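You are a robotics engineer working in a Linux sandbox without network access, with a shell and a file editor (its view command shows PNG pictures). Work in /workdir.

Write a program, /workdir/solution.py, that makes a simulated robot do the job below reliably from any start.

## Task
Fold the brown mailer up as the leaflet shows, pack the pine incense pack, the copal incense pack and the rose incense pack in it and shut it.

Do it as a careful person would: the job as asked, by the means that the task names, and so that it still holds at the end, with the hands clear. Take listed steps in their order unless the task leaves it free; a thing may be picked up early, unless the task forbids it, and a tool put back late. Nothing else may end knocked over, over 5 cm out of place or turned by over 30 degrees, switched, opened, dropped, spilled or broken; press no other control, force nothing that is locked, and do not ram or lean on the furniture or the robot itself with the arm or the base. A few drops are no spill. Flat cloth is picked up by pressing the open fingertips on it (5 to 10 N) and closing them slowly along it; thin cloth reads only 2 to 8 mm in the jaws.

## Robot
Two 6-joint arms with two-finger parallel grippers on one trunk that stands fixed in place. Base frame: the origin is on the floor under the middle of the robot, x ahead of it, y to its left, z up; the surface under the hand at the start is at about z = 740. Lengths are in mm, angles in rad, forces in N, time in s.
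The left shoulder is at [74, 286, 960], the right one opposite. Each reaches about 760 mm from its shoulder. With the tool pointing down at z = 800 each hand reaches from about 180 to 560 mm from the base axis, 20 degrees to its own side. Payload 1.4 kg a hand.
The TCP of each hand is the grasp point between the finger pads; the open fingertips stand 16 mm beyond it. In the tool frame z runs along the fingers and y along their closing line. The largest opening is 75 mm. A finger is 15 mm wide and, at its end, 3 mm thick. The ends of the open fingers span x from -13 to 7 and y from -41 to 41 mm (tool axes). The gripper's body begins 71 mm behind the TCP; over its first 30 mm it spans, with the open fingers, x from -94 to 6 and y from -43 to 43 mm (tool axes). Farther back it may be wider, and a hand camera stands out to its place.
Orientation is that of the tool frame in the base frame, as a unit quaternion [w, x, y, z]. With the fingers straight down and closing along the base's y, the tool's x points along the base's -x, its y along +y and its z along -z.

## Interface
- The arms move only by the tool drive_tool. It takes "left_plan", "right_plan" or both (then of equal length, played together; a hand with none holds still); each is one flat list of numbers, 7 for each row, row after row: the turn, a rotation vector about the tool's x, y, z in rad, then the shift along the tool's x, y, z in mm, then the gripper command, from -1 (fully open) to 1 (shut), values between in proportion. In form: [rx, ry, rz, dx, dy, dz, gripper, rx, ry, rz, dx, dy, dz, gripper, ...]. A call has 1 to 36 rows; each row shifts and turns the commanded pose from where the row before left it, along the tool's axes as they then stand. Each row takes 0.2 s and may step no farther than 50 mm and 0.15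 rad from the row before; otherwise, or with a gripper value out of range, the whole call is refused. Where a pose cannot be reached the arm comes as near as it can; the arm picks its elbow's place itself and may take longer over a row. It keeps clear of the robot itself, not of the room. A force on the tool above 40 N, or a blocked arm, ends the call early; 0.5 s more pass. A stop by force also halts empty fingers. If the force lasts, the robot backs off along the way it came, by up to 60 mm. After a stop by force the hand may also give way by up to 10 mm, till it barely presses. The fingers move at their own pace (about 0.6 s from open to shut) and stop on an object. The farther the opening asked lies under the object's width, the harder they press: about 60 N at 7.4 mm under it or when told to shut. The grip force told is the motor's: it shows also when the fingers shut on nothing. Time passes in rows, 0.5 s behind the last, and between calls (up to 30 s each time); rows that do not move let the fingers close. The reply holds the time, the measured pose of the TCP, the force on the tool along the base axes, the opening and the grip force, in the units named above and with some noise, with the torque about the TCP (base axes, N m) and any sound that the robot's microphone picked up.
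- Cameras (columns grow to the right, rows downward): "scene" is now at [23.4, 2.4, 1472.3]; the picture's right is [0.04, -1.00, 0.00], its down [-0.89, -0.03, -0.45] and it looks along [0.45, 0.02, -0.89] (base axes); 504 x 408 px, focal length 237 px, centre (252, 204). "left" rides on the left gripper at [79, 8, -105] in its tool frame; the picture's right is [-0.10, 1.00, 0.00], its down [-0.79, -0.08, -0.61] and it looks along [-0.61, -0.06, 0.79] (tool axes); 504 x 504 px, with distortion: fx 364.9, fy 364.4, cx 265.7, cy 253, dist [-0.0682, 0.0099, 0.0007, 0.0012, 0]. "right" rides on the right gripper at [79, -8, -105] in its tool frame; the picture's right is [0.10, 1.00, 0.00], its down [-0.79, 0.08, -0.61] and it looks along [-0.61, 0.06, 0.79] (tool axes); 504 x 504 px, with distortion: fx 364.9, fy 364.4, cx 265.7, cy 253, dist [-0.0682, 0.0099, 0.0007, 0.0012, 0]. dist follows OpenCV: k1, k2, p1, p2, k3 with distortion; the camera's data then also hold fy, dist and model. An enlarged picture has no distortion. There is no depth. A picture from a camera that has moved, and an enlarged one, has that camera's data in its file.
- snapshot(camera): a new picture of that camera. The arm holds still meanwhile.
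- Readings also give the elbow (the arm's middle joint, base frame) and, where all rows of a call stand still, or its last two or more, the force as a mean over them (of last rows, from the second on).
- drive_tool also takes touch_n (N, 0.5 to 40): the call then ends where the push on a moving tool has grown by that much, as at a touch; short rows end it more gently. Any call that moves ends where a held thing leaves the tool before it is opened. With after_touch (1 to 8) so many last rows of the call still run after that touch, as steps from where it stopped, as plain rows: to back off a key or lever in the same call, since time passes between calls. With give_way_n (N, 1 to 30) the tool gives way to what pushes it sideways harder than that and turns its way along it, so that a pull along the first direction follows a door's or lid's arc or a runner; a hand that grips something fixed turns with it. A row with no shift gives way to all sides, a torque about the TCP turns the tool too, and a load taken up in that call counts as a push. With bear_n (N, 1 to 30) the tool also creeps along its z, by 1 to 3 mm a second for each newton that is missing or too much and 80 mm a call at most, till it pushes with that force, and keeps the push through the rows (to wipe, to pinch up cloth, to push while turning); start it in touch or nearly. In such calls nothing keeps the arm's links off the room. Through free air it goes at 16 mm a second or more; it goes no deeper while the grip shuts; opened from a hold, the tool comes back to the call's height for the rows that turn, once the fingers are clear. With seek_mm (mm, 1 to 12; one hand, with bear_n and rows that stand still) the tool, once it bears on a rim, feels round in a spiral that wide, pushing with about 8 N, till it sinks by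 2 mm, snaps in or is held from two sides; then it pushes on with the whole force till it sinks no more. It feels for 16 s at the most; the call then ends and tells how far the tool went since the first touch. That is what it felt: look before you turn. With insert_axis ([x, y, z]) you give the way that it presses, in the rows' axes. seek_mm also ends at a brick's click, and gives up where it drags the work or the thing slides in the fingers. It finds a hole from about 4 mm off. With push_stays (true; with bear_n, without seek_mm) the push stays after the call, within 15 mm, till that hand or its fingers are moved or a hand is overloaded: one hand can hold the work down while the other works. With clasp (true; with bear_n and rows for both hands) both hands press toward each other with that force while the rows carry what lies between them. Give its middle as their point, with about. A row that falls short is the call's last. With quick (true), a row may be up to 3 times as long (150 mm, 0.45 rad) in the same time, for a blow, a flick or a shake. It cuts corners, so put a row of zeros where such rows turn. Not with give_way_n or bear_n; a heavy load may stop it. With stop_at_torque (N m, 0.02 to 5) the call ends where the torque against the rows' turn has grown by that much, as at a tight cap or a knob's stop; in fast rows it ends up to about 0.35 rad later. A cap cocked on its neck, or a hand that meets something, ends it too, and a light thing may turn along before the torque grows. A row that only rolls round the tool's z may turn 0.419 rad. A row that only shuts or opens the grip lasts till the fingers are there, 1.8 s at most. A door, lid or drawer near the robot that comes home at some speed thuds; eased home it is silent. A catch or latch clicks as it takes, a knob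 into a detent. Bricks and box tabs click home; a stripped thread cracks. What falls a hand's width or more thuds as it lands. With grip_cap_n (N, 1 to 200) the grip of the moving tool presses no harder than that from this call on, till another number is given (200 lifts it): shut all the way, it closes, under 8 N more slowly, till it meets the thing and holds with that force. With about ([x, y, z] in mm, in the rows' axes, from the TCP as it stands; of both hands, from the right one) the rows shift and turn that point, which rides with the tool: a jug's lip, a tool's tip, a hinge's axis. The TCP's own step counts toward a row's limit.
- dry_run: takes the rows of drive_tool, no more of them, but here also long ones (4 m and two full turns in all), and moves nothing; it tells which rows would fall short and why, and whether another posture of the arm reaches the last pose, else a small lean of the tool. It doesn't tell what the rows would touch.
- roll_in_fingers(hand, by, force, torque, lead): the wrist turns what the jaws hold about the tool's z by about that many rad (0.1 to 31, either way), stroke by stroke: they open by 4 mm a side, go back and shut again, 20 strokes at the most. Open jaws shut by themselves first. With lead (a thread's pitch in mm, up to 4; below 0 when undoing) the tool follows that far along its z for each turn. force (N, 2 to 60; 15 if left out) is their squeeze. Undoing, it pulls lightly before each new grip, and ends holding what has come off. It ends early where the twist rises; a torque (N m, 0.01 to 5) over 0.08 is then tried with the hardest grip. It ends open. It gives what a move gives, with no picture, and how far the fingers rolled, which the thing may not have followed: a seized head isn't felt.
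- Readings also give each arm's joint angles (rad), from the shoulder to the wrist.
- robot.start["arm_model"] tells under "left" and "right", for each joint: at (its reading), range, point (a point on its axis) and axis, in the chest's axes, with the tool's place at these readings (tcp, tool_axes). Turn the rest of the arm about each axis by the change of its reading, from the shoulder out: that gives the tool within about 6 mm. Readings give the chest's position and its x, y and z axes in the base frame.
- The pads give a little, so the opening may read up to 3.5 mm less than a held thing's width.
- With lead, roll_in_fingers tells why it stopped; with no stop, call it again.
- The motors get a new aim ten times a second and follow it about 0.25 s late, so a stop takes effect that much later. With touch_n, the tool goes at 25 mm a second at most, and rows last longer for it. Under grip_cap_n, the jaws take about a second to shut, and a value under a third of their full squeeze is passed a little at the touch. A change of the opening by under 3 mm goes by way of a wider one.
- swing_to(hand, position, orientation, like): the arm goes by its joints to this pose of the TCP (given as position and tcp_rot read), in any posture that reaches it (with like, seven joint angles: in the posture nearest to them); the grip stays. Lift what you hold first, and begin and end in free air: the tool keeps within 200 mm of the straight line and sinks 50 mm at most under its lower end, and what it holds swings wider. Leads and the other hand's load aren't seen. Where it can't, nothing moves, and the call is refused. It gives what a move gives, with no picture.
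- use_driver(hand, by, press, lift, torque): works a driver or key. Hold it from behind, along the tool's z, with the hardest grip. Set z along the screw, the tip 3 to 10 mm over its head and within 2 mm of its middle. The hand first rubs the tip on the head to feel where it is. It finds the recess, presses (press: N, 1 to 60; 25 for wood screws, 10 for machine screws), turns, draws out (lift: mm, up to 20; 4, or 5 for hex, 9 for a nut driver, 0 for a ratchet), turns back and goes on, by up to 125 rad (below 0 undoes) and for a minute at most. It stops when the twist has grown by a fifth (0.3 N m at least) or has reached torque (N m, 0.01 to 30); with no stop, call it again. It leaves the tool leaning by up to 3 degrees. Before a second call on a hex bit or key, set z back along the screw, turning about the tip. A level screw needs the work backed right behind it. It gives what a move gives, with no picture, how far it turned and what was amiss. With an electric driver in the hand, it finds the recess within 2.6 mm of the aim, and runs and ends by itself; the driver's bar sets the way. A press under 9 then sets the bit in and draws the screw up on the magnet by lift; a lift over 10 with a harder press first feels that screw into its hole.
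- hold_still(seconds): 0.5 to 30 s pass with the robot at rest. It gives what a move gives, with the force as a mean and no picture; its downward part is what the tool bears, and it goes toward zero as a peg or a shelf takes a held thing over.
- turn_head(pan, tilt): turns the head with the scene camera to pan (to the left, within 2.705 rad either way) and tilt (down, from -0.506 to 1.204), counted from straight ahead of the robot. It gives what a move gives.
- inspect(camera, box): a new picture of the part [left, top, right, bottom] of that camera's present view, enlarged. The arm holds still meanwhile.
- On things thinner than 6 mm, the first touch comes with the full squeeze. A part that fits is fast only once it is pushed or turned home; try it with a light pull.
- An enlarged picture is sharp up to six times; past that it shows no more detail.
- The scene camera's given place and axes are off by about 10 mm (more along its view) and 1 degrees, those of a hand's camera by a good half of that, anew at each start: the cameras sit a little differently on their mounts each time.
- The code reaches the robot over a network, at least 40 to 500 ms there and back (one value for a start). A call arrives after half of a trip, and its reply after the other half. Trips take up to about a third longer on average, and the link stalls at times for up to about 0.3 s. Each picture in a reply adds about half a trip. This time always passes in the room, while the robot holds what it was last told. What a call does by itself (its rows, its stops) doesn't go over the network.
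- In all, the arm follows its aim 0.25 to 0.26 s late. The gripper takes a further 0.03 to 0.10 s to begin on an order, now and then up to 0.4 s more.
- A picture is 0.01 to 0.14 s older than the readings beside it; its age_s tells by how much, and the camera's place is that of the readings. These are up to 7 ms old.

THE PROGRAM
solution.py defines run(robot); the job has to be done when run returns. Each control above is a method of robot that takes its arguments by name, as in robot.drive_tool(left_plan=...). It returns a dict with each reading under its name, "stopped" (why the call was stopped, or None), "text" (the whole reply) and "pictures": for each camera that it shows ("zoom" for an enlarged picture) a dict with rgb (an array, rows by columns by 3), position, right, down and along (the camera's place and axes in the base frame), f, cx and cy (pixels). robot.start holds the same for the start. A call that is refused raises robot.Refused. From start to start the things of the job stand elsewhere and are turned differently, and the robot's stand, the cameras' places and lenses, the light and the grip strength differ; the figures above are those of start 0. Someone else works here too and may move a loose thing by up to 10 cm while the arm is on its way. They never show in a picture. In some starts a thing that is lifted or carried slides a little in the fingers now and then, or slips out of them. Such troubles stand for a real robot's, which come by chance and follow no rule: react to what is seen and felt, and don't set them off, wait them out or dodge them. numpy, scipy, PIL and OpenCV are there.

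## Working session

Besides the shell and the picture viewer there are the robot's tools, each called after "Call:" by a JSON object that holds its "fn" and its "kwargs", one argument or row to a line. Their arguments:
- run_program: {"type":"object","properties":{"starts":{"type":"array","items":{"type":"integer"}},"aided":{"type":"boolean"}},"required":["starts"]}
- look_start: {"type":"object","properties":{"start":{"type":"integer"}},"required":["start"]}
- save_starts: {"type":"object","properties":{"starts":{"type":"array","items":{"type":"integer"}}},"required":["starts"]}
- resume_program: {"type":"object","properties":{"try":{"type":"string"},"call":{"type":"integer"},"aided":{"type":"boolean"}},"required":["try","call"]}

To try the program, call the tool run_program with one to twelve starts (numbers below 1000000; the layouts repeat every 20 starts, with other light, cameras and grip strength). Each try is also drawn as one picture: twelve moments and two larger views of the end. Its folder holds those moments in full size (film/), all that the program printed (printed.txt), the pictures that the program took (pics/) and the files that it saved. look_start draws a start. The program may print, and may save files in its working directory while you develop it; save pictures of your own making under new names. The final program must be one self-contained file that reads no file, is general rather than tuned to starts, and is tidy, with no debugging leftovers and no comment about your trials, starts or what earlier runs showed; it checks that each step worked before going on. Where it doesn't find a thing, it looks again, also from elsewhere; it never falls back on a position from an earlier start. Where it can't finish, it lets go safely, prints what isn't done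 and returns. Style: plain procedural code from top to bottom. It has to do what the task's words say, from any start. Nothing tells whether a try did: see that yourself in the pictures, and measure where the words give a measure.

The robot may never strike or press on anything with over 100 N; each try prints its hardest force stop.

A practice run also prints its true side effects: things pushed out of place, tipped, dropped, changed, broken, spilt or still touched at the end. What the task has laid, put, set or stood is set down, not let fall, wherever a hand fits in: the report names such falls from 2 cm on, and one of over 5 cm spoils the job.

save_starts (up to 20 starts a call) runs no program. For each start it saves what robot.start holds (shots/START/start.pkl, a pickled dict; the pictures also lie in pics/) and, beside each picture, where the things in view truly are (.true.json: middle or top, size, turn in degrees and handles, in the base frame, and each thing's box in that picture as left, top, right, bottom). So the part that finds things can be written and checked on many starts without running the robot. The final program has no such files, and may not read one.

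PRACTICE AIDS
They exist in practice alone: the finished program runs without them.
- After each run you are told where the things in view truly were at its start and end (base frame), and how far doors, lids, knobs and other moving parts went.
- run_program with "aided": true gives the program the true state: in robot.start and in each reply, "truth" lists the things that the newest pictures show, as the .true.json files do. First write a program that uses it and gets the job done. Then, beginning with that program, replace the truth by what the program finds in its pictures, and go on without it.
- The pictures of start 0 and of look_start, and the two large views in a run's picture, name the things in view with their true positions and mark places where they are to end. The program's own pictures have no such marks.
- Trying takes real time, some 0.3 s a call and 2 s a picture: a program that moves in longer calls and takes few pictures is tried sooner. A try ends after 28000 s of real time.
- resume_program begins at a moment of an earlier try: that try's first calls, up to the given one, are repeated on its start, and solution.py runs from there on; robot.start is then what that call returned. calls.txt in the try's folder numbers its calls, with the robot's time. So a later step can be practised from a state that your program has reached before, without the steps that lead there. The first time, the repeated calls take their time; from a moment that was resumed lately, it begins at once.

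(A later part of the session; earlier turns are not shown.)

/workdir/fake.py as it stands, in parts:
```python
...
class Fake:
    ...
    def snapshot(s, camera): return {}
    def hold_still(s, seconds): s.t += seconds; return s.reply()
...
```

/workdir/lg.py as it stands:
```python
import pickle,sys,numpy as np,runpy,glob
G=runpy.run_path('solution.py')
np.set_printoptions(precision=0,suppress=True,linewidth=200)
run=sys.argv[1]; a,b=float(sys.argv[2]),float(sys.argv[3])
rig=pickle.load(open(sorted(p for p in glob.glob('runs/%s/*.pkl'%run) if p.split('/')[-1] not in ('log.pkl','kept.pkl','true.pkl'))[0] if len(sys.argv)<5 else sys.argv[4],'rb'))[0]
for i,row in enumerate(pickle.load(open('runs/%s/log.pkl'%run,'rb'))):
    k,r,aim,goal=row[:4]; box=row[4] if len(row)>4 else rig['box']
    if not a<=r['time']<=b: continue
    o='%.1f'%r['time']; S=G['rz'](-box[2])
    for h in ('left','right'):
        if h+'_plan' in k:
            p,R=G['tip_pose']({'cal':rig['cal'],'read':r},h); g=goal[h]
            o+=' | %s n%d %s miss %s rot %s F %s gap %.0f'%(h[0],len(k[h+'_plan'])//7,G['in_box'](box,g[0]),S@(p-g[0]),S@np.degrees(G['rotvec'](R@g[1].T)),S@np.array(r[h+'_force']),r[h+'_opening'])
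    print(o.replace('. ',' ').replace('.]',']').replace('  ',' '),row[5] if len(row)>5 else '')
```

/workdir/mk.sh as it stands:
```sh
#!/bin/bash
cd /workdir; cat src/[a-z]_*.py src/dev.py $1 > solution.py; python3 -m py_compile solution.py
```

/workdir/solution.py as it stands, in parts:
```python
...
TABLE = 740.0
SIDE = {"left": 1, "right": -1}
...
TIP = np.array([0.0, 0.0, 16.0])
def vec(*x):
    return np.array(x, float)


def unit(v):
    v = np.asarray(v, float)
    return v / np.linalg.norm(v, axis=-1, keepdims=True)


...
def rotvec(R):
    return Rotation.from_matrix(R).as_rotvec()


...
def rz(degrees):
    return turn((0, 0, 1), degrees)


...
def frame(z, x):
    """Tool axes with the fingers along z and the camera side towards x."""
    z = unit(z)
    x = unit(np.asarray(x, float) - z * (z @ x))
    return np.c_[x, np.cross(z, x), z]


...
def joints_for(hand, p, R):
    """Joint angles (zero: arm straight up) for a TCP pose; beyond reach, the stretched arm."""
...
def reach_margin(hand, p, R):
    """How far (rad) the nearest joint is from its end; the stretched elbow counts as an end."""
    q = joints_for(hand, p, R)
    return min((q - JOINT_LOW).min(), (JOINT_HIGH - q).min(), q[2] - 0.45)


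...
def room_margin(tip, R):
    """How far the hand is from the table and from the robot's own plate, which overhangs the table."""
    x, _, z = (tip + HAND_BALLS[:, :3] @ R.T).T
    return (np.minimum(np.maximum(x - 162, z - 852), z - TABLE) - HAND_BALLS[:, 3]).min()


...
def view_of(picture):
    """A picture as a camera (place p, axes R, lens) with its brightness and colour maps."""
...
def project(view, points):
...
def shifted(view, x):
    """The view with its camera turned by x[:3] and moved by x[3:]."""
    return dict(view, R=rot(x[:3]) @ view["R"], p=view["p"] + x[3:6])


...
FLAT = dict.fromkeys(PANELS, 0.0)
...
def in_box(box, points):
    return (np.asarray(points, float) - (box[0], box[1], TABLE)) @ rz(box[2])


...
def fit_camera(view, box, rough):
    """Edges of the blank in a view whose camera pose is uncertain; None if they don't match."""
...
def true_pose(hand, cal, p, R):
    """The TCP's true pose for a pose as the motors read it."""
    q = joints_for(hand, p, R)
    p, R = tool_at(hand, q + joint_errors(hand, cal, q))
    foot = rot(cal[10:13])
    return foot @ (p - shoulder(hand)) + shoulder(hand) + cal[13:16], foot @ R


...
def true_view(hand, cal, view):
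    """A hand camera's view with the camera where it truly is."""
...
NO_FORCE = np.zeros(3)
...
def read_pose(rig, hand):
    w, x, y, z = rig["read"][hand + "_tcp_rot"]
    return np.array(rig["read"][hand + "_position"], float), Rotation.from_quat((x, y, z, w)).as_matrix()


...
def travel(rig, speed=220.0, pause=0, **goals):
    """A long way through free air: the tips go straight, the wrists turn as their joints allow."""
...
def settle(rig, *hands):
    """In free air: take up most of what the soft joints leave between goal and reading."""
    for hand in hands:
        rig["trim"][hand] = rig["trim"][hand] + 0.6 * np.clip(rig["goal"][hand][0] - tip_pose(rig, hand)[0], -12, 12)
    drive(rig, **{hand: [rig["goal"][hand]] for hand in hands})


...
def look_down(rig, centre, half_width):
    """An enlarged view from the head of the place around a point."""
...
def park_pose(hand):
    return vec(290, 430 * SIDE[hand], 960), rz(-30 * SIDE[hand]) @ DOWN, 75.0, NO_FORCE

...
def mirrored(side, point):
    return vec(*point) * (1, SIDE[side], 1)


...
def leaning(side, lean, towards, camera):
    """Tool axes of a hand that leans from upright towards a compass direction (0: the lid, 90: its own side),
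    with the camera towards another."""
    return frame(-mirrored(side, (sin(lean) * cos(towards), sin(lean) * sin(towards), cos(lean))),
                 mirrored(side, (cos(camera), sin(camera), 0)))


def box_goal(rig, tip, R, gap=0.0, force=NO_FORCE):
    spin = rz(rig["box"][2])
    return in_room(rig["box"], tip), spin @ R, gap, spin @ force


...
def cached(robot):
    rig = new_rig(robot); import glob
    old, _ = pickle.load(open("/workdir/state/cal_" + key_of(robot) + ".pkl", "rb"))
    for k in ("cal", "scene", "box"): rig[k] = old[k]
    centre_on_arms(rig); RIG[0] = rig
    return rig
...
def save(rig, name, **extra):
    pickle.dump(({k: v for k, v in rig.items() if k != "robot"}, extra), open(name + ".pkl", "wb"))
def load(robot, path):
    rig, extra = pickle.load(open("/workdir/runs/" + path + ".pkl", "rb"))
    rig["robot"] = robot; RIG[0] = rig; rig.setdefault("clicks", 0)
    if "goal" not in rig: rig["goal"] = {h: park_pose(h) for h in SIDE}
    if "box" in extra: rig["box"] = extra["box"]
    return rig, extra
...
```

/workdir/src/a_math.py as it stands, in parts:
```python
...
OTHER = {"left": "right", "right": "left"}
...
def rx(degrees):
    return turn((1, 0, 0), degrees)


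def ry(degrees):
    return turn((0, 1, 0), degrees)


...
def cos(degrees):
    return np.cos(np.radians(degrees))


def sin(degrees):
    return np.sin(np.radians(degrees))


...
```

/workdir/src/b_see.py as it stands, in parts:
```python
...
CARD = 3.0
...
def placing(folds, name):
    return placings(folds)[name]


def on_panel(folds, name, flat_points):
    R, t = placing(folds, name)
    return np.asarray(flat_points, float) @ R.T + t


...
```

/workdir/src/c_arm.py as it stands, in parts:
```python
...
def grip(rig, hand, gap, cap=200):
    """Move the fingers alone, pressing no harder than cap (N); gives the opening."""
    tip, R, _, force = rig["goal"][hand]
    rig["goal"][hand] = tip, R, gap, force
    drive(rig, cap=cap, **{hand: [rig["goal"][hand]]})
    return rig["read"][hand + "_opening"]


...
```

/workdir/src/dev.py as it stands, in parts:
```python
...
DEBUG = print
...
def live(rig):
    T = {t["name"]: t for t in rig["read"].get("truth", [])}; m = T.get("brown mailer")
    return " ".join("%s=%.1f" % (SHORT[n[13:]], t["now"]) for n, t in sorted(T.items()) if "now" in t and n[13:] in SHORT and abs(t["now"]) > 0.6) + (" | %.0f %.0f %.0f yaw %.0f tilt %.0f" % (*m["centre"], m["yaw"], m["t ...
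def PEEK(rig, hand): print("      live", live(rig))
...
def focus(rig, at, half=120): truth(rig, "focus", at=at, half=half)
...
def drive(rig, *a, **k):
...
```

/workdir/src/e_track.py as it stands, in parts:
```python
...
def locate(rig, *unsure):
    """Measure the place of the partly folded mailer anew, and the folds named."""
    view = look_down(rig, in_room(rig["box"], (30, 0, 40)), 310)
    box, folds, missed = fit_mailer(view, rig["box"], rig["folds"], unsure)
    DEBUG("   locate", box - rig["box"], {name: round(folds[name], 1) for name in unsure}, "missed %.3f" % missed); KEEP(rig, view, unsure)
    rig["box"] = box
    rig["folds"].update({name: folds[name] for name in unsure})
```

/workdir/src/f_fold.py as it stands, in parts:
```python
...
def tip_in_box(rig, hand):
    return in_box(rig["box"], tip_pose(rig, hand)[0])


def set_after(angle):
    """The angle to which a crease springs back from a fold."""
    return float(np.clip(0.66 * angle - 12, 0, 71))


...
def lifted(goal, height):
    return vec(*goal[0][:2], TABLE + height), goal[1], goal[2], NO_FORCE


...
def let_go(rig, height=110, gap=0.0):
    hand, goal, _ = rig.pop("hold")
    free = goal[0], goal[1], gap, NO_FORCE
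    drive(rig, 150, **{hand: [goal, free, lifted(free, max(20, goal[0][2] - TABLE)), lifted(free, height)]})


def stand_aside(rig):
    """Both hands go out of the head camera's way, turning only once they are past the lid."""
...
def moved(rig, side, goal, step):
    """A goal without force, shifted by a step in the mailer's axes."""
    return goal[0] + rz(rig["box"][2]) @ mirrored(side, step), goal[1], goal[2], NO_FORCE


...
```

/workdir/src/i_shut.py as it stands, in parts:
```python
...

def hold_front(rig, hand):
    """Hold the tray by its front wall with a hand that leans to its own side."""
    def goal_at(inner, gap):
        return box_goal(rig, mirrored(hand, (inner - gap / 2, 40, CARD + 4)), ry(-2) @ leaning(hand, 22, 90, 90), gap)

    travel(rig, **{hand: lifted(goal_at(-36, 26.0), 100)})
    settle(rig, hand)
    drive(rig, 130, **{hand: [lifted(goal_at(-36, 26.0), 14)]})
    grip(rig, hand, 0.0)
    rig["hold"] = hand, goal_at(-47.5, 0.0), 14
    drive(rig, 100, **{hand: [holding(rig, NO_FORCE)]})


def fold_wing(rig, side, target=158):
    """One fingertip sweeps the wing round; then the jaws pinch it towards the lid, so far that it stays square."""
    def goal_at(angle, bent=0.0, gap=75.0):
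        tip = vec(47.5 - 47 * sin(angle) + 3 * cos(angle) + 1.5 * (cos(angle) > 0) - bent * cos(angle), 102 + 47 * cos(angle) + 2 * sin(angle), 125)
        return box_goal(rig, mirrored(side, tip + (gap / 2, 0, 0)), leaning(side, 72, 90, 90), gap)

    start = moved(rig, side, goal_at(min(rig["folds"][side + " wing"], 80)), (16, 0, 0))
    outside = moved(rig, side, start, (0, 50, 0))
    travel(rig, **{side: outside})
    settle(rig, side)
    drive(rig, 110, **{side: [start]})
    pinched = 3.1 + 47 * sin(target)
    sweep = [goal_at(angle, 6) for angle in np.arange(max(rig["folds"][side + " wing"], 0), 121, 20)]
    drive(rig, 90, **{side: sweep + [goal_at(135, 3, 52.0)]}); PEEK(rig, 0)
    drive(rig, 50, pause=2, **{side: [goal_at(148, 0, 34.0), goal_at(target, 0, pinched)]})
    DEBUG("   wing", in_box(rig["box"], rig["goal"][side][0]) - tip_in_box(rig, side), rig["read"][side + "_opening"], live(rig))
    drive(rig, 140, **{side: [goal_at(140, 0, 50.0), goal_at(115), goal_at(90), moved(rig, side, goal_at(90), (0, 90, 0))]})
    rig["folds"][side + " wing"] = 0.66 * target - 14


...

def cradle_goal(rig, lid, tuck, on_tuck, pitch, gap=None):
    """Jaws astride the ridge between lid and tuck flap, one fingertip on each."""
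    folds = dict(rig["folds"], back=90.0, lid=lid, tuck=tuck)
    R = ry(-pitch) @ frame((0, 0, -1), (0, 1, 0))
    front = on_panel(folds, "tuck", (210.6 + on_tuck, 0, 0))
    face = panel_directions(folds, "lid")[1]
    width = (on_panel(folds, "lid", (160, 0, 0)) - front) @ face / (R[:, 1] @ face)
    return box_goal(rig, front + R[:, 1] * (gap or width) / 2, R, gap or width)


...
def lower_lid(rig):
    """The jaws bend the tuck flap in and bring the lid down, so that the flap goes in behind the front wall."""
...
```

View /workdir/pics/a.png

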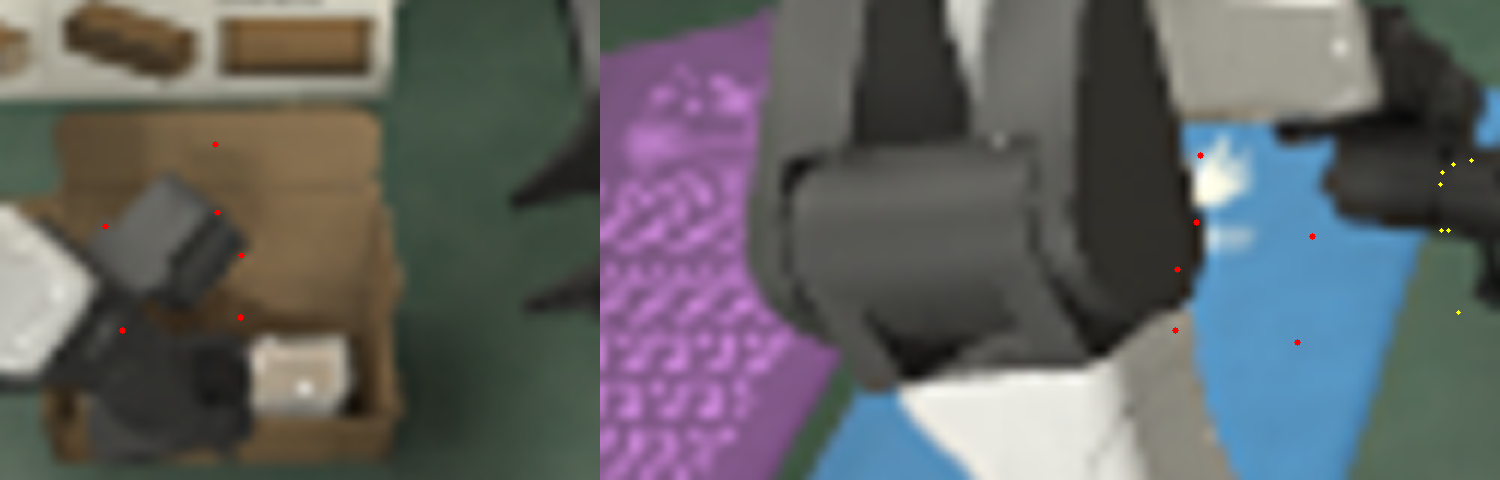

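```bash
cd /workdir
cp e.py e_lid.py; cat > e.py <<'EOF'
def main(robot):
    rig = cached(robot); box = rig["box"]; out = []
    travel(rig, **{h: park_pose(h) for h in SIDE})
    T = {s + " " + n: 90 for s in SIDE for n in ("outer", "top", "inner")}
    for hand, s in SIDE.items():
        work = {"box": vec(381, 0, 0), "folds": dict(FLAT, front=90, back=90, **T)}
        goals = [box_goal(work, mirrored(hand, (108, 149, 125)), leaning(hand, 72, 90, 90), 75.0),
                 box_goal(work, mirrored(hand, (38, 70, 125)), leaning(hand, 72, 90, 90), 75.0),
                 box_goal(work, mirrored(hand, (49, 66, 204)), leaning(hand, 63, 90, 90), 75.0)]
        for g in goals:
            travel(rig, **{hand: g}); settle(rig, hand)
            v = look_down(rig, g[0] + (0, 30 * s, 0), 90)
            out.append(("head", hand, {k: v[k] for k in ("p", "R", "f", "c", "dist", "rgb")}, read_pose(rig, hand)))
        rng = np.random.default_rng(1); poses = []
        while len(poses) < 7:
            R = leaning(hand, rng.uniform(55, 85), rng.uniform(70, 125), 270) @ rz(rng.uniform(-35, 35))
            R = frame(R[:, 2], (0, 0, 1)) @ rz(rng.uniform(-30, 30))
            tip = vec(rng.uniform(330, 470), box[1] + s * rng.uniform(20, 200), TABLE + rng.uniform(60, 170))
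            camera, sight = tip + R @ (79, 0, -121), R @ unit((-0.6, 0, 0.8))
            spot = in_box(box, camera + sight * (TABLE - camera[2]) / sight[2])
            if np.hypot(spot[0] - 40, spot[1]) < 130 and room_margin(tip, R) > 30 and reach_margin(hand, tip - R @ TIP, R) > 0.1:
                poses.append((tip, R, 75.0, NO_FORCE))
        for g in poses:
            travel(rig, pause=1, **{hand: g})
            v = view_of(robot.snapshot(camera=hand)["pictures"][hand])
            out.append(("hand", hand, {k: v[k] for k in ("p", "R", "f", "c", "dist", "rgb")}, read_pose(rig, hand)))
        travel(rig, **{hand: park_pose(hand)})
    save(rig, "steep", out=out)
EOF
./mk.sh e.py; python3 - <<'EOF'
import runpy,numpy as np,time
G=runpy.run_path('/workdir/solution.py'); globals().update({k:v for k,v in G.items() if not k.startswith('__')})
box=vec(370,0,0)
for hand,s in SIDE.items():
    rng=np.random.default_rng(1); n=0
    for i in range(2000):
        R = leaning(hand, rng.uniform(55, 85), rng.uniform(70, 125), 270)
        R = frame(R[:, 2], (0, 0, 1)) @ rz(rng.uniform(-30, 30))
        tip = vec(rng.uniform(330, 470), box[1] + s * rng.uniform(20, 200), TABLE + rng.uniform(60, 170))
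        camera, sight = tip + R @ (79, 0, -121), R @ unit((-0.6, 0, 0.8))
        spot = in_box(box, camera + sight * (TABLE - camera[2]) / sight[2])
        if np.hypot(spot[0] - 40, spot[1]) < 130 and room_margin(tip, R) > 30 and reach_margin(hand, tip - R @ TIP, R) > 0.1:
            n+=1
            if n<4: print(np.degrees(joints_for(hand,tip-R@TIP,R)).round())
    print(hand,n)
    for p,l in (((108,149,125),72),((38,70,125),72),((49,66,204),63)):
        g=box_goal({'box':vec(381,0,0)},mirrored(hand,p),leaning(hand,l,90,90)); print('  ',np.degrees(joints_for(hand,g[0]-g[1]@TIP,g[1])).round())
EOF
```

```text
[  9.  46. 124.  42.  78. -54.]
[ -2.  29. 113.  43.  61. -69.]
[   2.   10.  142.   18.   56. -105.]
left 499
   [ 1. 45. 85. 54. 72. 94.]
   [-11.  27. 119.   4.  69.  58.]
   [-14.  20. 102.  34.  60.  61.]
[ -9.  46. 125.  42. -78.  59.]
[  2.  25. 119.  41. -61.  98.]
[ -2.  11. 141.  18. -56. 100.]
right 511
   [ -1.  45.  85.  54. -72. -94.]
   [ 11.  27. 119.   4. -69. -58.]
   [ 14.  20. 102.  34. -60. -61.]
```

Call:
{"fn": "run_program", "kwargs": {
  "starts": [3,7]
}}

```text
start 3: the program ran to its end; ended at 62 s after 49 calls; force stops 0; side effects: none; picture: runs/061_start3/film.png
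truly, at the start (base frame, mm): brown mailer middle [362.0, -10.0, 741.0], turned -93.0 degrees; pine incense pack middle [450.0, 313.0, 748.0], turned -72.0 degrees; brown mailer inside top [366.0, -10.0, 743.0], turned -93.0 degrees; copal incense pack middle [530.0, -226.0, 748.0], turned -79.0 degrees; rose incense pack middle [392.0, -311.0, 748.0], turned -89.0 degrees; brown mailer right inner wall middle [352.0, -236.0, 741.0], turned to -0.0 degrees (shut 90.0, open 0.0); brown mailer right wall top middle [353.0, -198.0, 741.0], turned to -0.0 degrees (shut 90.0, open 0.0); brown mailer right outer wall middle [355.0, -159.0, 741.0], turned to -0.0 degrees (shut 90.0, open 0.0); brown mailer right back ear middle [437.0, -145.0, 741.0], turned to 0.0 degrees (shut 90.0, open 0.0); brown mailer right front ear middle [275.0, -137.0, 741.0], turned to -0.0 degrees (shut 90.0, open 0.0); brown mailer right lid wing middle [519.0, -145.0, 741.0], turned to 0.0 degrees (shut 90.0, open 0.0); mould wall middle [377.0, -455.0, 763.0], turned -90.0 degrees; blue t-shirt middle [489.0, 640.0, 742.0], its own corners (two of the hem, then the upper outer ends) [[229.0, 822.0, 742.0], [229.0, 458.0, 743.0], [616.0, 365.0, 743.0], [616.0, 915.0, 743.0]], the middle of its top edge [713.0, 640.0, 742.0], 100% lying open; mould wall middle [346.0, -455.0, 763.0], turned -90.0 degrees; mould wall middle [408.0, -455.0, 763.0], turned -90.0 degrees; mould wall middle [315.0, -455.0, 763.0], turned -90.0 degrees
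truly, at the end (base frame, mm): brown mailer middle [362.0, -10.0, 741.0], turned -93.0 degrees; pine incense pack middle [450.0, 313.0, 748.0], turned -72.0 degrees; brown mailer inside top [366.0, -10.0, 743.0], turned -93.0 degrees; copal incense pack middle [530.0, -226.0, 748.0], turned -79.0 degrees; rose incense pack middle [392.0, -311.0, 748.0], turned -89.0 degrees; mould wall middle [315.0, -455.0, 763.0], turned -90.0 degrees; mould wall middle [346.0, -455.0, 763.0], turned -90.0 degrees; mould wall middle [377.0, -455.0, 763.0], turned -90.0 degrees; mould wall middle [408.0, -455.0, 763.0], turned -90.0 degrees; rammer middle [446.0, -455.0, 771.0], turned -90.0 degrees; parts rack middle [420.0, -455.0, 749.0], turned -90.0 degrees; rammer middle [486.0, -455.0, 771.0], turned -90.0 degrees; brown mailer right inner wall middle [352.0, -236.0, 741.0], turned to -0.0 degrees (shut 90.0, open 0.0); rammer middle [526.0, -455.0, 771.0], turned -90.0 degrees; brown mailer left inner wall middle [372.0, 215.0, 741.0], turned to -0.0 degrees (shut 90.0, open 0.0); brown mailer right wall top middle [353.0, -198.0, 741.0], turned to -0.0 degrees (shut 90.0, open 0.0)
truly, parts that move: brown mailer right inner wall turns from 90 (shut) to 0 (open) degrees: -0 at the start, -0 to -0 on the way, -0 at the end; brown mailer right wall top turns from 90 (shut) to 0 (open) degrees: -0 at the start, -0 to -0 on the way, -0 at the end; brown mailer right outer wall turns from 90 (shut) to 0 (open) degrees: -0 at the start, -0 to -0 on the way, -0 at the end; brown mailer right back ear turns from 90 (shut) to 0 (open) degrees: 0 at the start, 0 to 0 on the way, 0 at the end; brown mailer right front ear turns from 90 (shut) to 0 (open) degrees: -0 at the start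, -0 to -0 on the way, -0 at the end; brown mailer right lid wing turns from 90 (shut) to 0 (open) degrees: 0 at the start, 0 to 0 on the way, 0 at the end; brown mailer left inner wall turns from 90 (shut) to 0 (open) degrees: -0 at the start, -0 to -0 on the way, -0 at the end; brown mailer left back ear turns from 90 (shut) to 0 (open) degrees: 0 at the start, 0 to 0 on the way, 0 at the end

start 7: the program ran to its end; ended at 62 s after 49 calls; force stops 0; side effects: none; picture: runs/061_start7/film.png
truly, at the start (base frame, mm): brown mailer middle [365.0, 4.0, 741.0], turned -93.0 degrees; pine incense pack middle [396.0, 336.0, 748.0], turned -79.0 degrees; brown mailer inside top [369.0, 4.0, 743.0], turned -93.0 degrees; copal incense pack middle [611.0, -210.0, 748.0], turned -64.0 degrees; rose incense pack middle [531.0, -310.0, 748.0], turned 91.0 degrees; mould wall middle [315.0, -455.0, 763.0], turned -90.0 degrees; mould wall middle [346.0, -455.0, 763.0], turned -90.0 degrees; brown mailer left front ear middle [290.0, 138.0, 741.0], turned to -0.0 degrees (shut 90.0, open 0.0); mould wall middle [377.0, -455.0, 763.0], turned -90.0 degrees; brown mailer front wall middle [282.0, 8.0, 741.0], turned to 0.0 degrees (shut 90.0, open 0.0); mould wall middle [408.0, -455.0, 763.0], turned -90.0 degrees; brown mailer left outer wall middle [372.0, 153.0, 741.0], turned to -0.0 degrees (shut 90.0, open 0.0); brown mailer left wall top middle [374.0, 192.0, 741.0], turned to -0.0 degrees (shut 90.0, open 0.0); rammer middle [446.0, -455.0, 771.0], turned -90.0 degrees; parts rack middle [420.0, -455.0, 749.0], turned -90.0 degrees; brown mailer left inner wall middle [375.0, 230.0, 741.0], turned to -0.0 degrees (shut 90.0, open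 0.0)
truly, at the end (base frame, mm): brown mailer middle [365.0, 4.0, 741.0], turned -93.0 degrees; pine incense pack middle [396.0, 336.0, 748.0], turned -79.0 degrees; brown mailer inside top [369.0, 4.0, 743.0], turned -93.0 degrees; copal incense pack middle [611.0, -210.0, 748.0], turned -64.0 degrees; rose incense pack middle [531.0, -310.0, 748.0], turned 91.0 degrees; mould wall middle [315.0, -455.0, 763.0], turned -90.0 degrees; mould wall middle [346.0, -455.0, 763.0], turned -90.0 degrees; mould wall middle [377.0, -455.0, 763.0], turned -90.0 degrees; mould wall middle [408.0, -455.0, 763.0], turned -90.0 degrees; rammer middle [446.0, -455.0, 771.0], turned -90.0 degrees; parts rack middle [420.0, -455.0, 749.0], turned -90.0 degrees; rammer middle [486.0, -455.0, 771.0], turned -90.0 degrees; rammer middle [526.0, -455.0, 771.0], turned -90.0 degrees; brown mailer right inner wall middle [354.0, -221.0, 742.0], turned to -0.0 degrees (shut 90.0, open 0.0); brown mailer left inner wall middle [375.0, 230.0, 741.0], turned to -0.0 degrees (shut 90.0, open 0.0); brown mailer right wall top middle [356.0, -184.0, 742.0], turned to -0.0 degrees (shut 90.0, open 0.0)
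truly, parts that move: brown mailer left front ear turns from 90 (shut) to 0 (open) degrees: -0 at the start, -0 to -0 on the way, -0 at the end; brown mailer front wall turns from 90 (shut) to 0 (open) degrees: 0 at the start, 0 to 0 on the way, 0 at the end; brown mailer left outer wall turns from 90 (shut) to 0 (open) degrees: -0 at the start, -0 to -0 on the way, -0 at the end; brown mailer left wall top turns from 90 (shut) to 0 (open) degrees: -0 at the start, -0 to -0 on the way, -0 at the end; brown mailer left inner wall turns from 90 (shut) to 0 (open) degrees: -0 at the start, -0 to -0 on the way, -0 at the end; brown mailer right inner wall turns from 90 (shut) to 0 (open) degrees: -0 at the start, -0 to -0 on the way, -0 at the end; brown mailer left back ear turns from 90 (shut) to 0 (open) degrees: 0 at the start, 0 to 0 on the way, 0 at the end; brown mailer left lid wing turns from 90 (shut) to 0 (open) degrees: 0 at the start, 0 to 0 on the way, 0 at the end
```

```bash
cd /workdir && cat > ov.py <<'EOF'
import pickle,sys,numpy as np,runpy,cv2
from PIL import Image
G=runpy.run_path('solution.py'); globals().update({k:v for k,v in G.items() if not k.startswith('__')})
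def full(v):
    return view_of(dict(rgb=v['rgb'],position=v['p'],right=v['R'][:,0],down=v['R'][:,1],along=v['R'][:,2],f=v['f'][0],fy=v['f'][1],cx=v['c'][0]+.5,cy=v['c'][1]+.5,dist=v['dist']))
rows=[]
for st in (3,7):
    rig,ex=pickle.load(open('runs/061_start%d/steep.pkl'%st,'rb')); ims=[]
    for kind,h,v,pose in ex['out']:
        p,R=true_pose(h,rig['cal'][h],*pose); p=p+R@TIP
        if kind=='head':
            im=v['rgb'].copy()
            for s in (-1,1):
                for q in ((6,s*38.5,0),(-6,s*38.5,0)):
                    cv2.circle(im,tuple(project(v,p+R@q).astype(int)),3,(255,0,0),-1)
            ims.append(cv2.resize(im,(252,204),interpolation=cv2.INTER_AREA))
        else:
            view=true_view(h,rig['cal'][h],full(v)); f=fit_camera(view,rig['box'],True)
            if not f: print(st,h,'none'); continue
            seen=shifted(view,f[0]); D=seen['R']@view['R'].T
            print(st,h,np.degrees(joints_for(h,*pose)).round(),'tip err',seen['p']+D@(p-view['p'])-p,'rot',np.degrees(rotvec(D)),len(f[1][0]))
    rows.append(np.hstack(ims))
Image.fromarray(np.vstack(rows)).save('pics/a.png')
EOF
python3 ov.py
```

```text
3 left [ -2.  44. 113.   9.  63. -80.] tip err [-2.5 -0.1  2. ] rot [-0.1  0.2 -0.1] 114
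3 left [ -8.  57.  93.  74.  77. -68.] tip err [ 0.1  2.8 -0.4] rot [-0.2  0.3  0.3] 128
3 left [ -2.  31. 110.  55.  59. -86.] tip err [-0.5  0.   1. ] rot [-0.4  0.1 -0. ] 151
3 left [  1.  62.  82.  85.  62. -13.] tip err [-1.1  0.4  0.2] rot [-0.1  0.2  0.1] 177
3 left [  2.  43. 104.  30.  72. -69.] tip err [-0.4  0.1  0.5] rot [-0.5  0.3 -0.2] 155
3 left [  5.  46. 104.  76.  62. -36.] tip err [-1.1  0.3  0.4] rot [-0.3  0.3  0.1] 169
3 left [-11.  29. 116.  29.  59. -81.] tip err [-0.3  1.7  1.3] rot [-0.3  0.3 -0. ] 178
3 right [  7.  24. 139.  -4. -64. 114.] tip err [-0.7 -1.5  0.2] rot [0.2 0.2 0. ] 160
3 right [ 11.  30. 125.   3. -61. 105.] tip err [-0.2 -2.   0.6] rot [ 0.2  0.1 -0. ] 174
3 right [ -3.  32. 107.  60. -59.  62.] tip err [-0.4  0.3  0.7] rot [ 0.  -0.1  0.2] 215
3 right [  1.  31. 123.   9. -67.  97.] tip err [ 0.2 -1.2  1. ] rot [0.  0.2 0. ] 169
3 right [-16.  31. 134.  42. -74.  87.] tip err [-0.8  0.8  0.9] rot [0.1 0.1 0.3] 202
3 right [  9.  37. 114.  26. -77. 101.] tip err [-1.  -2.4  0.3] rot [ 0.1  0.1 -0.3] 116
3 right [ -1.  32. 132.  16. -72.  80.] tip err [-1.9  0.1  0.1] rot [0.2 0.3 0.2] 172
7 left [  -6.   30.  131.  -15.   63. -112.] tip err [-1.4  0.6 -0.7] rot [-0.2  0.4 -0.5] 132
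7 left [  0.  44. 113.  10.  63. -77.] tip err [-2.6 -0.5  0.1] rot [-0.3  0.4 -0.2] 84
7 left [ -5.  58.  92.  77.  75. -63.] tip err [-0.2  2.1 -1. ] rot [-0.   0.6  0.2] 128
7 left [  1.  31. 110.  55.  58. -83.] tip err [-0.6 -0.2  0. ] rot [-0.4  0.2 -0. ] 170
7 left [  5.  43. 102.  35.  71. -64.] tip err [-0.3 -0.3 -0.9] rot [-0.6  0.4 -0.3] 149
7 left [  8.  46. 103.  77.  60. -34.] tip err [-1.5  0.3 -0.4] rot [-0.3  0.5  0.1] 175
7 left [ -8.  30. 116.  30.  59. -78.] tip err [-0.5  0.8  0.9] rot [-0.2  0.5 -0.1] 166
7 right [  8.  62.  82.  78. -75.  29.] tip err [-1.1 -1.4 -0.1] rot [ 0.1 -0.1  0.3] 118
7 right [ 15.  32. 123.  -1. -56. 108.] tip err [ 0.4 -2.1 -0.4] rot [ 0.1 -0.1 -0.2] 142
7 right [  2.  33. 105.  55. -56.  66.] tip err [ 0.4 -0.1  0.4] rot [ 0.  -0.1  0.1] 200
7 right [  5.  31. 123.   1. -62. 102.] tip err [ 0.7 -2.1 -0.4] rot [ 0.1  0.  -0.1] 159
7 right [-11.  28. 136.  31. -71.  97.] tip err [ 0.5 -0.8  0.7] rot [-0.1 -0.   0.1] 176
7 right [ 13.  38. 113.  17. -74. 107.] tip err [-0.6 -1.7 -0.6] rot [-0.  -0.1 -0.4] 124
7 right [  3.  32. 131.   9. -68.  86.] tip err [-0.2 -0.1  0.3] rot [0.  0.2 0.1] 170
```

View /workdir/pics/a.png

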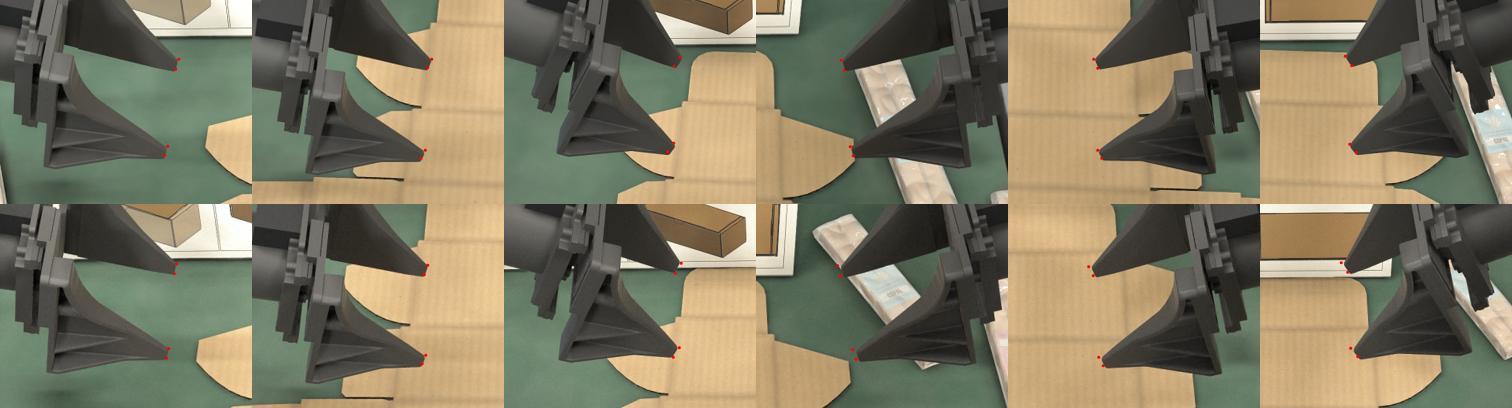

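```bash
cd /workdir
awk '$2>480 && $2<486' runs/060_start3/calls.txt; python3 - <<'EOF'
s=open('/workdir/src/i_shut.py').read()
a=s.index('def fold_wing'); b=s.index('def cradle_goal')
s=s[:a]+'''def pushed_forward(rig, angle):
    """The folds as a push on a flap that has turned by this angle takes the play out of the back wall."""
    share = np.clip(angle / 60, 0, 1)
    return dict(rig["folds"], back=rig["folds"]["back"] + share * (88 - rig["folds"]["back"]), lid=rig["folds"]["lid"] + 3 * share)


def fold_wing(rig, side, target=168):
    """One fingertip sweeps the wing round; then the jaws pinch it towards the lid, so far that it stays square."""
    rest = rig["folds"][side + " wing"]

    def goal_at(angle, gap=75.0, clear=0.0):
        out = 2.5 + clear + 1.5 * (cos(angle) > 0)
        spot = 172, 102 + 47 * cos(angle) + out * sin(angle), CARD / 2 + 47 * sin(angle) - out * cos(angle) - gap / 2
        tip = on_panel(pushed_forward(rig, angle - rest), "lid", mirrored(side, spot))
        return box_goal(rig, tip, leaning(side, 72, 90, 90), gap)

    start = moved(rig, side, goal_at(min(rest, 80)), (20, 0, 0))
    travel(rig, **{side: moved(rig, side, start, (0, 50, 0))})
    settle(rig, side)
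    drive(rig, 110, **{side: [start]})
    drive(rig, 90, **{side: [goal_at(angle, 75.0, -3) for angle in np.arange(rest, 121, 20)] + [goal_at(135, 52.0)]}); PEEK(rig, 0)
    drive(rig, 50, pause=2, **{side: [goal_at(148, 34.0), goal_at(target, 5.5 + 47 * sin(target))]})
    DEBUG("   wing", in_box(rig["box"], rig["goal"][side][0]) - tip_in_box(rig, side), rig["read"][side + "_opening"], live(rig))
    drive(rig, 140, **{side: [goal_at(140, 50.0), goal_at(115), goal_at(90), moved(rig, side, goal_at(90), (0, 90, 0))]})
    rig["folds"][side + " wing"] = 88.0


def fold_tuck(rig, target=104):
    """Take the tuck flap by its side edge and turn it forwards."""
    rest = rig["folds"]["tuck"]

    def goal_at(angle, gap=0.0, out=0):
        R, t = placing(dict(pushed_forward(rig, angle - rest), tuck=angle), "tuck")
        axes = R @ rx(-7 * angle / target) @ rz(63 + 9 * angle / target) @ frame((-1, 0, 0), (0, -1, 0))
        return box_goal(rig, R @ (250, 66, CARD / 2) + t - out * axes[:, 2], axes, gap)

    travel(rig, left=goal_at(rest, 56.0, 110))
    drive(rig, 160, left=[goal_at(rest, 56.0, 55)])
    settle(rig, "left")
    drive(rig, 110, left=[goal_at(rest, 56.0)])
    DEBUG("   tuck", grip(rig, "left", 0.0), live(rig))
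    for angles in np.array_split(np.linspace(rest, target, 9), 3):
        drive(rig, 80, pause=1, left=[goal_at(angle) for angle in angles])
        DEBUG("   tuck", in_box(rig["box"], rig["goal"]["left"][0]) - tip_in_box(rig, "left"), rig["read"]["left_opening"], live(rig))
    after = max(rest, set_after(target - 5))
    drive(rig, 120, left=[goal_at(90), goal_at(70), goal_at(after)])
    grip(rig, "left", 36.0)
    drive(rig, 160, left=[goal_at(after, 36.0, 70)])
    rig["folds"]["tuck"] = after


def press_side(rig, side, press=26):
    """The palm presses a side wall's top home."""
    drive(rig, 200, **{side: []})


'''+s[b:]
a=s.index('def press_side'); b=s.index('def cradle_goal'); s=s[:a]+s[b:]
open('/workdir/src/i_shut.py','w').write(s)
EOF
```

```text
300 481.1 s drive_tool
301 481.2 s inspect
302 483.0 s hold_still
303 483.1 s inspect
```

```bash
cd /workdir && python3 - <<'EOF'
s=open('/workdir/src/i_shut.py').read()
a=s.index('def hold_front')
s=s[:a]+'''def press_side(rig, side):
    """Shut fingertips press a side wall's top home again after the ears have lifted it."""
    def goal_at(press):
        return box_goal(rig, mirrored(side, (-8, 108.5, 74)), ry(-14) @ leaning(side, 3, 90, 90), 0.0, vec(0, 0, -press))

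    travel(rig, **{side: lifted(goal_at(0), 90)})
    settle(rig, side)
    drive(rig, 70, pause=1, **{side: [goal_at(0), goal_at(26)]})
    DEBUG("   top", tip_in_box(rig, side), live(rig))
    drive(rig, 200, **{side: [goal_at(0), moved(rig, side, goal_at(0), (-10, 10, 35))]})


'''+s[a:]
open('/workdir/src/i_shut.py','w').write(s)
EOF
cat > e.py <<'EOF'
def main(robot):
    rig, _ = load(robot, "060_start3/packed"); rig["read"] = robot.hold_still(seconds=0.5)
    def check(tag, *unsure):
        locate(rig, *unsure); rig["read"] = robot.hold_still(seconds=0.5); print(tag, "%.0fs" % rig["read"]["time"], live(rig)); save(rig, tag)
    focus(rig, (20, 0, 90), 150)
    press_side(rig, "right"); press_side(rig, "left"); stand_aside(rig); check("pressed", "back", "left wing", "right wing")
    for side in ("right", "left"):
        focus(rig, (30, 50 * SIDE[side], 110), 100)
        hold_front(rig, OTHER[side]); fold_wing(rig, side); let_go(rig, gap=24.0)
        stand_aside(rig); check(side, "back", "left wing", "right wing", "lid")
        assert rig["folds"][side + " wing"] > 60
    focus(rig, (30, 0, 130), 100)
    fold_tuck(rig); stand_aside(rig); check("tuck", "back", "tuck", "lid")
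    assert rig["folds"]["tuck"] > 30
    focus(rig, (10, 0, 110), 100)
    lower_lid(rig); stand_aside(rig); check("shut", "lid")
EOF
./mk.sh e.py; python3 fake.py 2>&1 | cut -c1-220 | grep -v "finger45/front\|lower_lid"
```

```text
  ?? travel:609 press_side:1340 main:1562 | arms -8 j5-j5 @13/14
  ?? press_side:1341 main:1562 | arms -8 j5-j5 @0/1
  ?? press_side:1342 main:1562 | arms -6 j5-j5 @0/9
  ?? press_side:1344 main:1562 | arms -3 j5-j5 @0/3
pressed 22s None
  ?? stand_aside:903 main:1566 | rreach -2 J6 @0/4
right 50s None
  ?? stand_aside:903 main:1566 | lreach 5 J6 @0/4
left 78s None
  ?? fold_tuck:1402 main:1569 | lreach 1 J4 @5/7; lpanel 3 finger45/left wing @5/7
tuck 101s None
shut 127s None
fake ok, 127 s, 68 calls
```

```bash
cd /workdir && sed -i 's/moved(rig, side, goal_at(0), (-10, 10, 35))\]})/moved(rig, side, goal_at(0), (-10, 10, 30)), moved(rig, side, goal_at(0), (-30, 120, 40))]})/' src/i_shut.py && ./mk.sh e.py; python3 fake.py 2>&1 | cut -c1-220 | grep  "press_side"
```

```text
(no output)
```

Call:
{"fn": "resume_program", "kwargs": {
  "try": "060_start3",
  "call": 302,
  "aided": true
}}

```text
start 3: the program ran to its end; ended at 623 s after 84 calls; force stops 0; side effects: none; picture: runs/062_start3/film.png
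truly, at the start (base frame, mm): brown mailer middle [362.0, -10.0, 741.0], turned -93.0 degrees; pine incense pack middle [450.0, 313.0, 748.0], turned -72.0 degrees; brown mailer inside top [366.0, -10.0, 743.0], turned -93.0 degrees; copal incense pack middle [530.0, -226.0, 748.0], turned -79.0 degrees; rose incense pack middle [392.0, -311.0, 748.0], turned -89.0 degrees; brown mailer right inner wall middle [352.0, -236.0, 741.0], turned to -0.0 degrees (shut 90.0, open 0.0); brown mailer right wall top middle [353.0, -198.0, 741.0], turned to -0.0 degrees (shut 90.0, open 0.0); brown mailer right outer wall middle [355.0, -159.0, 741.0], turned to -0.0 degrees (shut 90.0, open 0.0); brown mailer right back ear middle [437.0, -145.0, 741.0], turned to 0.0 degrees (shut 90.0, open 0.0); brown mailer right front ear middle [275.0, -137.0, 741.0], turned to -0.0 degrees (shut 90.0, open 0.0); brown mailer right lid wing middle [519.0, -145.0, 741.0], turned to 0.0 degrees (shut 90.0, open 0.0); mould wall middle [377.0, -455.0, 763.0], turned -90.0 degrees; blue t-shirt middle [489.0, 640.0, 742.0], its own corners (two of the hem, then the upper outer ends) [[229.0, 822.0, 742.0], [229.0, 458.0, 743.0], [616.0, 365.0, 743.0], [616.0, 915.0, 743.0]], the middle of its top edge [713.0, 640.0, 742.0], 100% lying open; mould wall middle [346.0, -455.0, 763.0], turned -90.0 degrees; mould wall middle [408.0, -455.0, 763.0], turned -90.0 degrees; mould wall middle [315.0, -455.0, 763.0], turned -90.0 degrees
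truly, at the end (base frame, mm): brown mailer middle [325.0, 2.0, 741.0], turned -94.0 degrees; pine incense pack middle [326.0, 2.0, 783.0], turned 177.0 degrees; brown mailer inside top [329.0, 2.0, 743.0], turned -94.0 degrees; copal incense pack middle [334.0, 6.0, 767.0], turned 177.0 degrees; rose incense pack middle [330.0, 5.0, 751.0], turned 177.0 degrees; mould wall middle [315.0, -455.0, 763.0], turned -90.0 degrees; mould wall middle [346.0, -455.0, 763.0], turned -90.0 degrees; mould wall middle [377.0, -455.0, 763.0], turned -90.0 degrees; mould wall middle [408.0, -455.0, 763.0], turned -90.0 degrees; rammer middle [446.0, -455.0, 771.0], turned -90.0 degrees; parts rack middle [420.0, -455.0, 749.0], turned -90.0 degrees; brown mailer left lid wing middle [352.0, 110.0, 856.0], turned to 73.1 degrees (shut 90.0, open 0.0); rammer middle [486.0, -455.0, 771.0], turned -90.0 degrees; brown mailer right lid wing middle [337.0, -103.0, 856.0], turned to 85.2 degrees (shut 90.0, open 0.0); brown mailer left wall top middle [332.0, 112.0, 813.0], turned to 88.0 degrees (shut 90.0, open 0.0); brown mailer right wall top middle [319.0, -108.0, 813.0], turned to 84.6 degrees (shut 90.0, open 0.0)
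truly, parts that move: brown mailer right inner wall turns from 90 (shut) to 0 (open) degrees: -0 at the start, -0 to 102.5 on the way, 94.8 at the end; brown mailer right wall top turns from 90 (shut) to 0 (open) degrees: -0 at the start, -0 to 86.9 on the way, 84.6 at the end; brown mailer right outer wall turns from 90 (shut) to 0 (open) degrees: -0 at the start, -0 to 89.9 on the way, 89.6 at the end; brown mailer right back ear turns from 90 (shut) to 0 (open) degrees: 0 at the start, 0 to 89.4 on the way, 89.4 at the end; brown mailer right front ear turns from 90 (shut) to 0 (open) degrees: -0 at the start, -0 to 89.4 on the way, 89.4 at the end; brown mailer right lid wing turns from 90 (shut) to 0 (open) degrees: 0 at the start, 0 to 164.7 on the way, 85.2 at the end; brown mailer left lid wing turns from 90 (shut) to 0 (open) degrees: -8.3 at the start, -8.3 to 163.6 on the way, 73.1 at the end; brown mailer left wall top turns from 90 (shut) to 0 (open) degrees: 80.7 at the start, 80.7 to 90.2 on the way, 88 at the end
 -4.9] 2.2 B=86.3 F=87.4 Lbe=89.4 Lfe=89.4 Li=90.7 Lw=73.2 Lo=89.6 Lt=88.7 LID=13.3 TUCK=54.2 | 369 -7 744 yaw -97 tilt 2
   tuck [  4.5   3.9 -14.6] 3.0 B=89.2 F=87.4 Lbe=89.4 Lfe=89.4 Li=91.0 Lw=73.2 Lo=89.6 Lt=88.4 LID=14.8 TUCK=92.3 | 374 2 752 yaw -99 tilt 5
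   locate [-7.7  1.4 -5.6] {'back': np.float64(88.0), 'tuck': np.float64(43.5), 'lid': np.float64(3.7)} missed 0.000
tuck 592s Lw=73.2 Lt=88.4 Rw=85.3 Rt=85.1 | 366 -3 741 yaw -95 tilt 0
focus | Lw=73.2 Lt=88.4 Rw=85.3 Rt=85.1 | 366 -3 741 yaw -95 tilt 0
   cradle (8, 66) [-8.4  0.1 -5.7] 66.2 B=89.2 F=87.3 Lw=73.2 Lt=88.4 LID=9.2 Rw=85.3 Rt=85.1 TUCK=60.4 | 366 -3 741 yaw -95 tilt 0
   cradle (14, 82) [ -7.9  -0.7 -12.5] 65.9 B=91.1 F=87.3 Lw=73.2 Lt=88.0 LID=12.6 Ri=94.7 Rw=85.3 Rt=84.7 TUCK=70.9 | 366 -3 742 yaw -95 tilt 0
   cradle (17, 98) [ -5.1   0.  -14.4] 63.7 B=91.1 F=87.3 Li=91.4 Lw=73.2 Lt=88.0 LID=14.6 Ri=94.7 Rw=85.3 Ro=89.6 Rt=84.7 TUCK=86.8 | 366 -3 741 yaw -95 tilt 0
   cradle (20, 116) [ -1.8  -0.4 -15.7] 49.7 B=91.1 F=87.3 Li=91.4 Lw=73.2 Lt=88.0 LID=14.6 Ri=94.7 Rw=85.3 Ro=89.6 Rt=84.7 TUCK=104.7 | 366 -3 741 yaw -95 tilt 0
   cradle (30, 116) [ -7.6   0.8 -13.5] 53.2 B=91.1 F=87.2 Li=91.4 Lw=73.2 Lt=88.0 LID=12.1 Ri=94.7 Rw=85.3 Ro=89.6 Rt=84.7 TUCK=119.4 | 364 -3 741 yaw -95 tilt 0
   cradle (40, 116) [-13.3   1.2 -14.3] 55.1 B=91.1 F=87.2 Li=91.4 Lw=73.2 Lt=88.0 LID=10.2 Rbe=89.4 Ri=94.7 Rw=85.3 Rt=84.7 TUCK=126.1 | 362 -3 741 yaw -95 tilt 0
   cradle (48, 116) [-13.8   1.4 -13.9] 54.5 B=91.1 F=87.2 Li=91.4 Lw=73.2 Lt=88.0 LID=13.9 Ri=94.7 Rw=85.3 Ro=89.6 Rt=84.7 TUCK=126.6 | 360 -3 741 yaw -95 tilt 0
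   cradle (54, 115) [-15.8   1.5 -16.9] 53.7 B=91.1 F=87.2 Li=91.4 Lw=73.1 Lt=88.0 LID=14.8 Rbe=89.4 Ri=94.7 Rw=85.3 Rt=84.7 TUCK=129.5 | 360 -3 742 yaw -95 tilt 1
   cradle (59, 112) [-11.    1.9 -12.2] 54.8 B=91.1 F=87.2 Li=91.4 Lw=73.1 Lt=88.0 LID=8.2 Rbe=89.4 Ri=94.7 Rw=85.2 Rt=84.7 TUCK=83.6 | 335 -1 741 yaw -95 tilt 0
   lid 62 [-3.3  1.9  1. ] B=91.1 F=87.1 Li=91.4 Lw=73.1 Lt=88.0 LID=2.2 Rbe=89.4 Ri=94.7 Rw=85.2 Rt=84.6 TUCK=78.4 | 333 -1 741 yaw -95 tilt 0
   lid 75 [-6.6  4.2 -0.7] B=91.1 F=87.1 Li=91.4 Lw=73.1 Lt=88.0 LID=2.6 Rbe=89.4 Ri=94.7 Rw=85.2 Rt=84.6 TUCK=84.6 | 333 -1 741 yaw -95 tilt 0
   lid 90 [-9.8  3.1 -9.6] B=91.1 F=87.1 Li=91.4 Lw=73.1 Lt=88.0 LID=3.2 Rbe=89.4 Ri=94.8 Rw=85.2 Rt=84.6 TUCK=85.8 | 333 -1 741 yaw -95 tilt 0
   locate [0.4 2.1 2. ] {'lid': np.float64(33.1)} missed 0.045
shut 623s Lw=73.1 Lt=88.0 Rw=85.2 Rt=84.6 | 325 2 741 yaw -94 tilt 0
```

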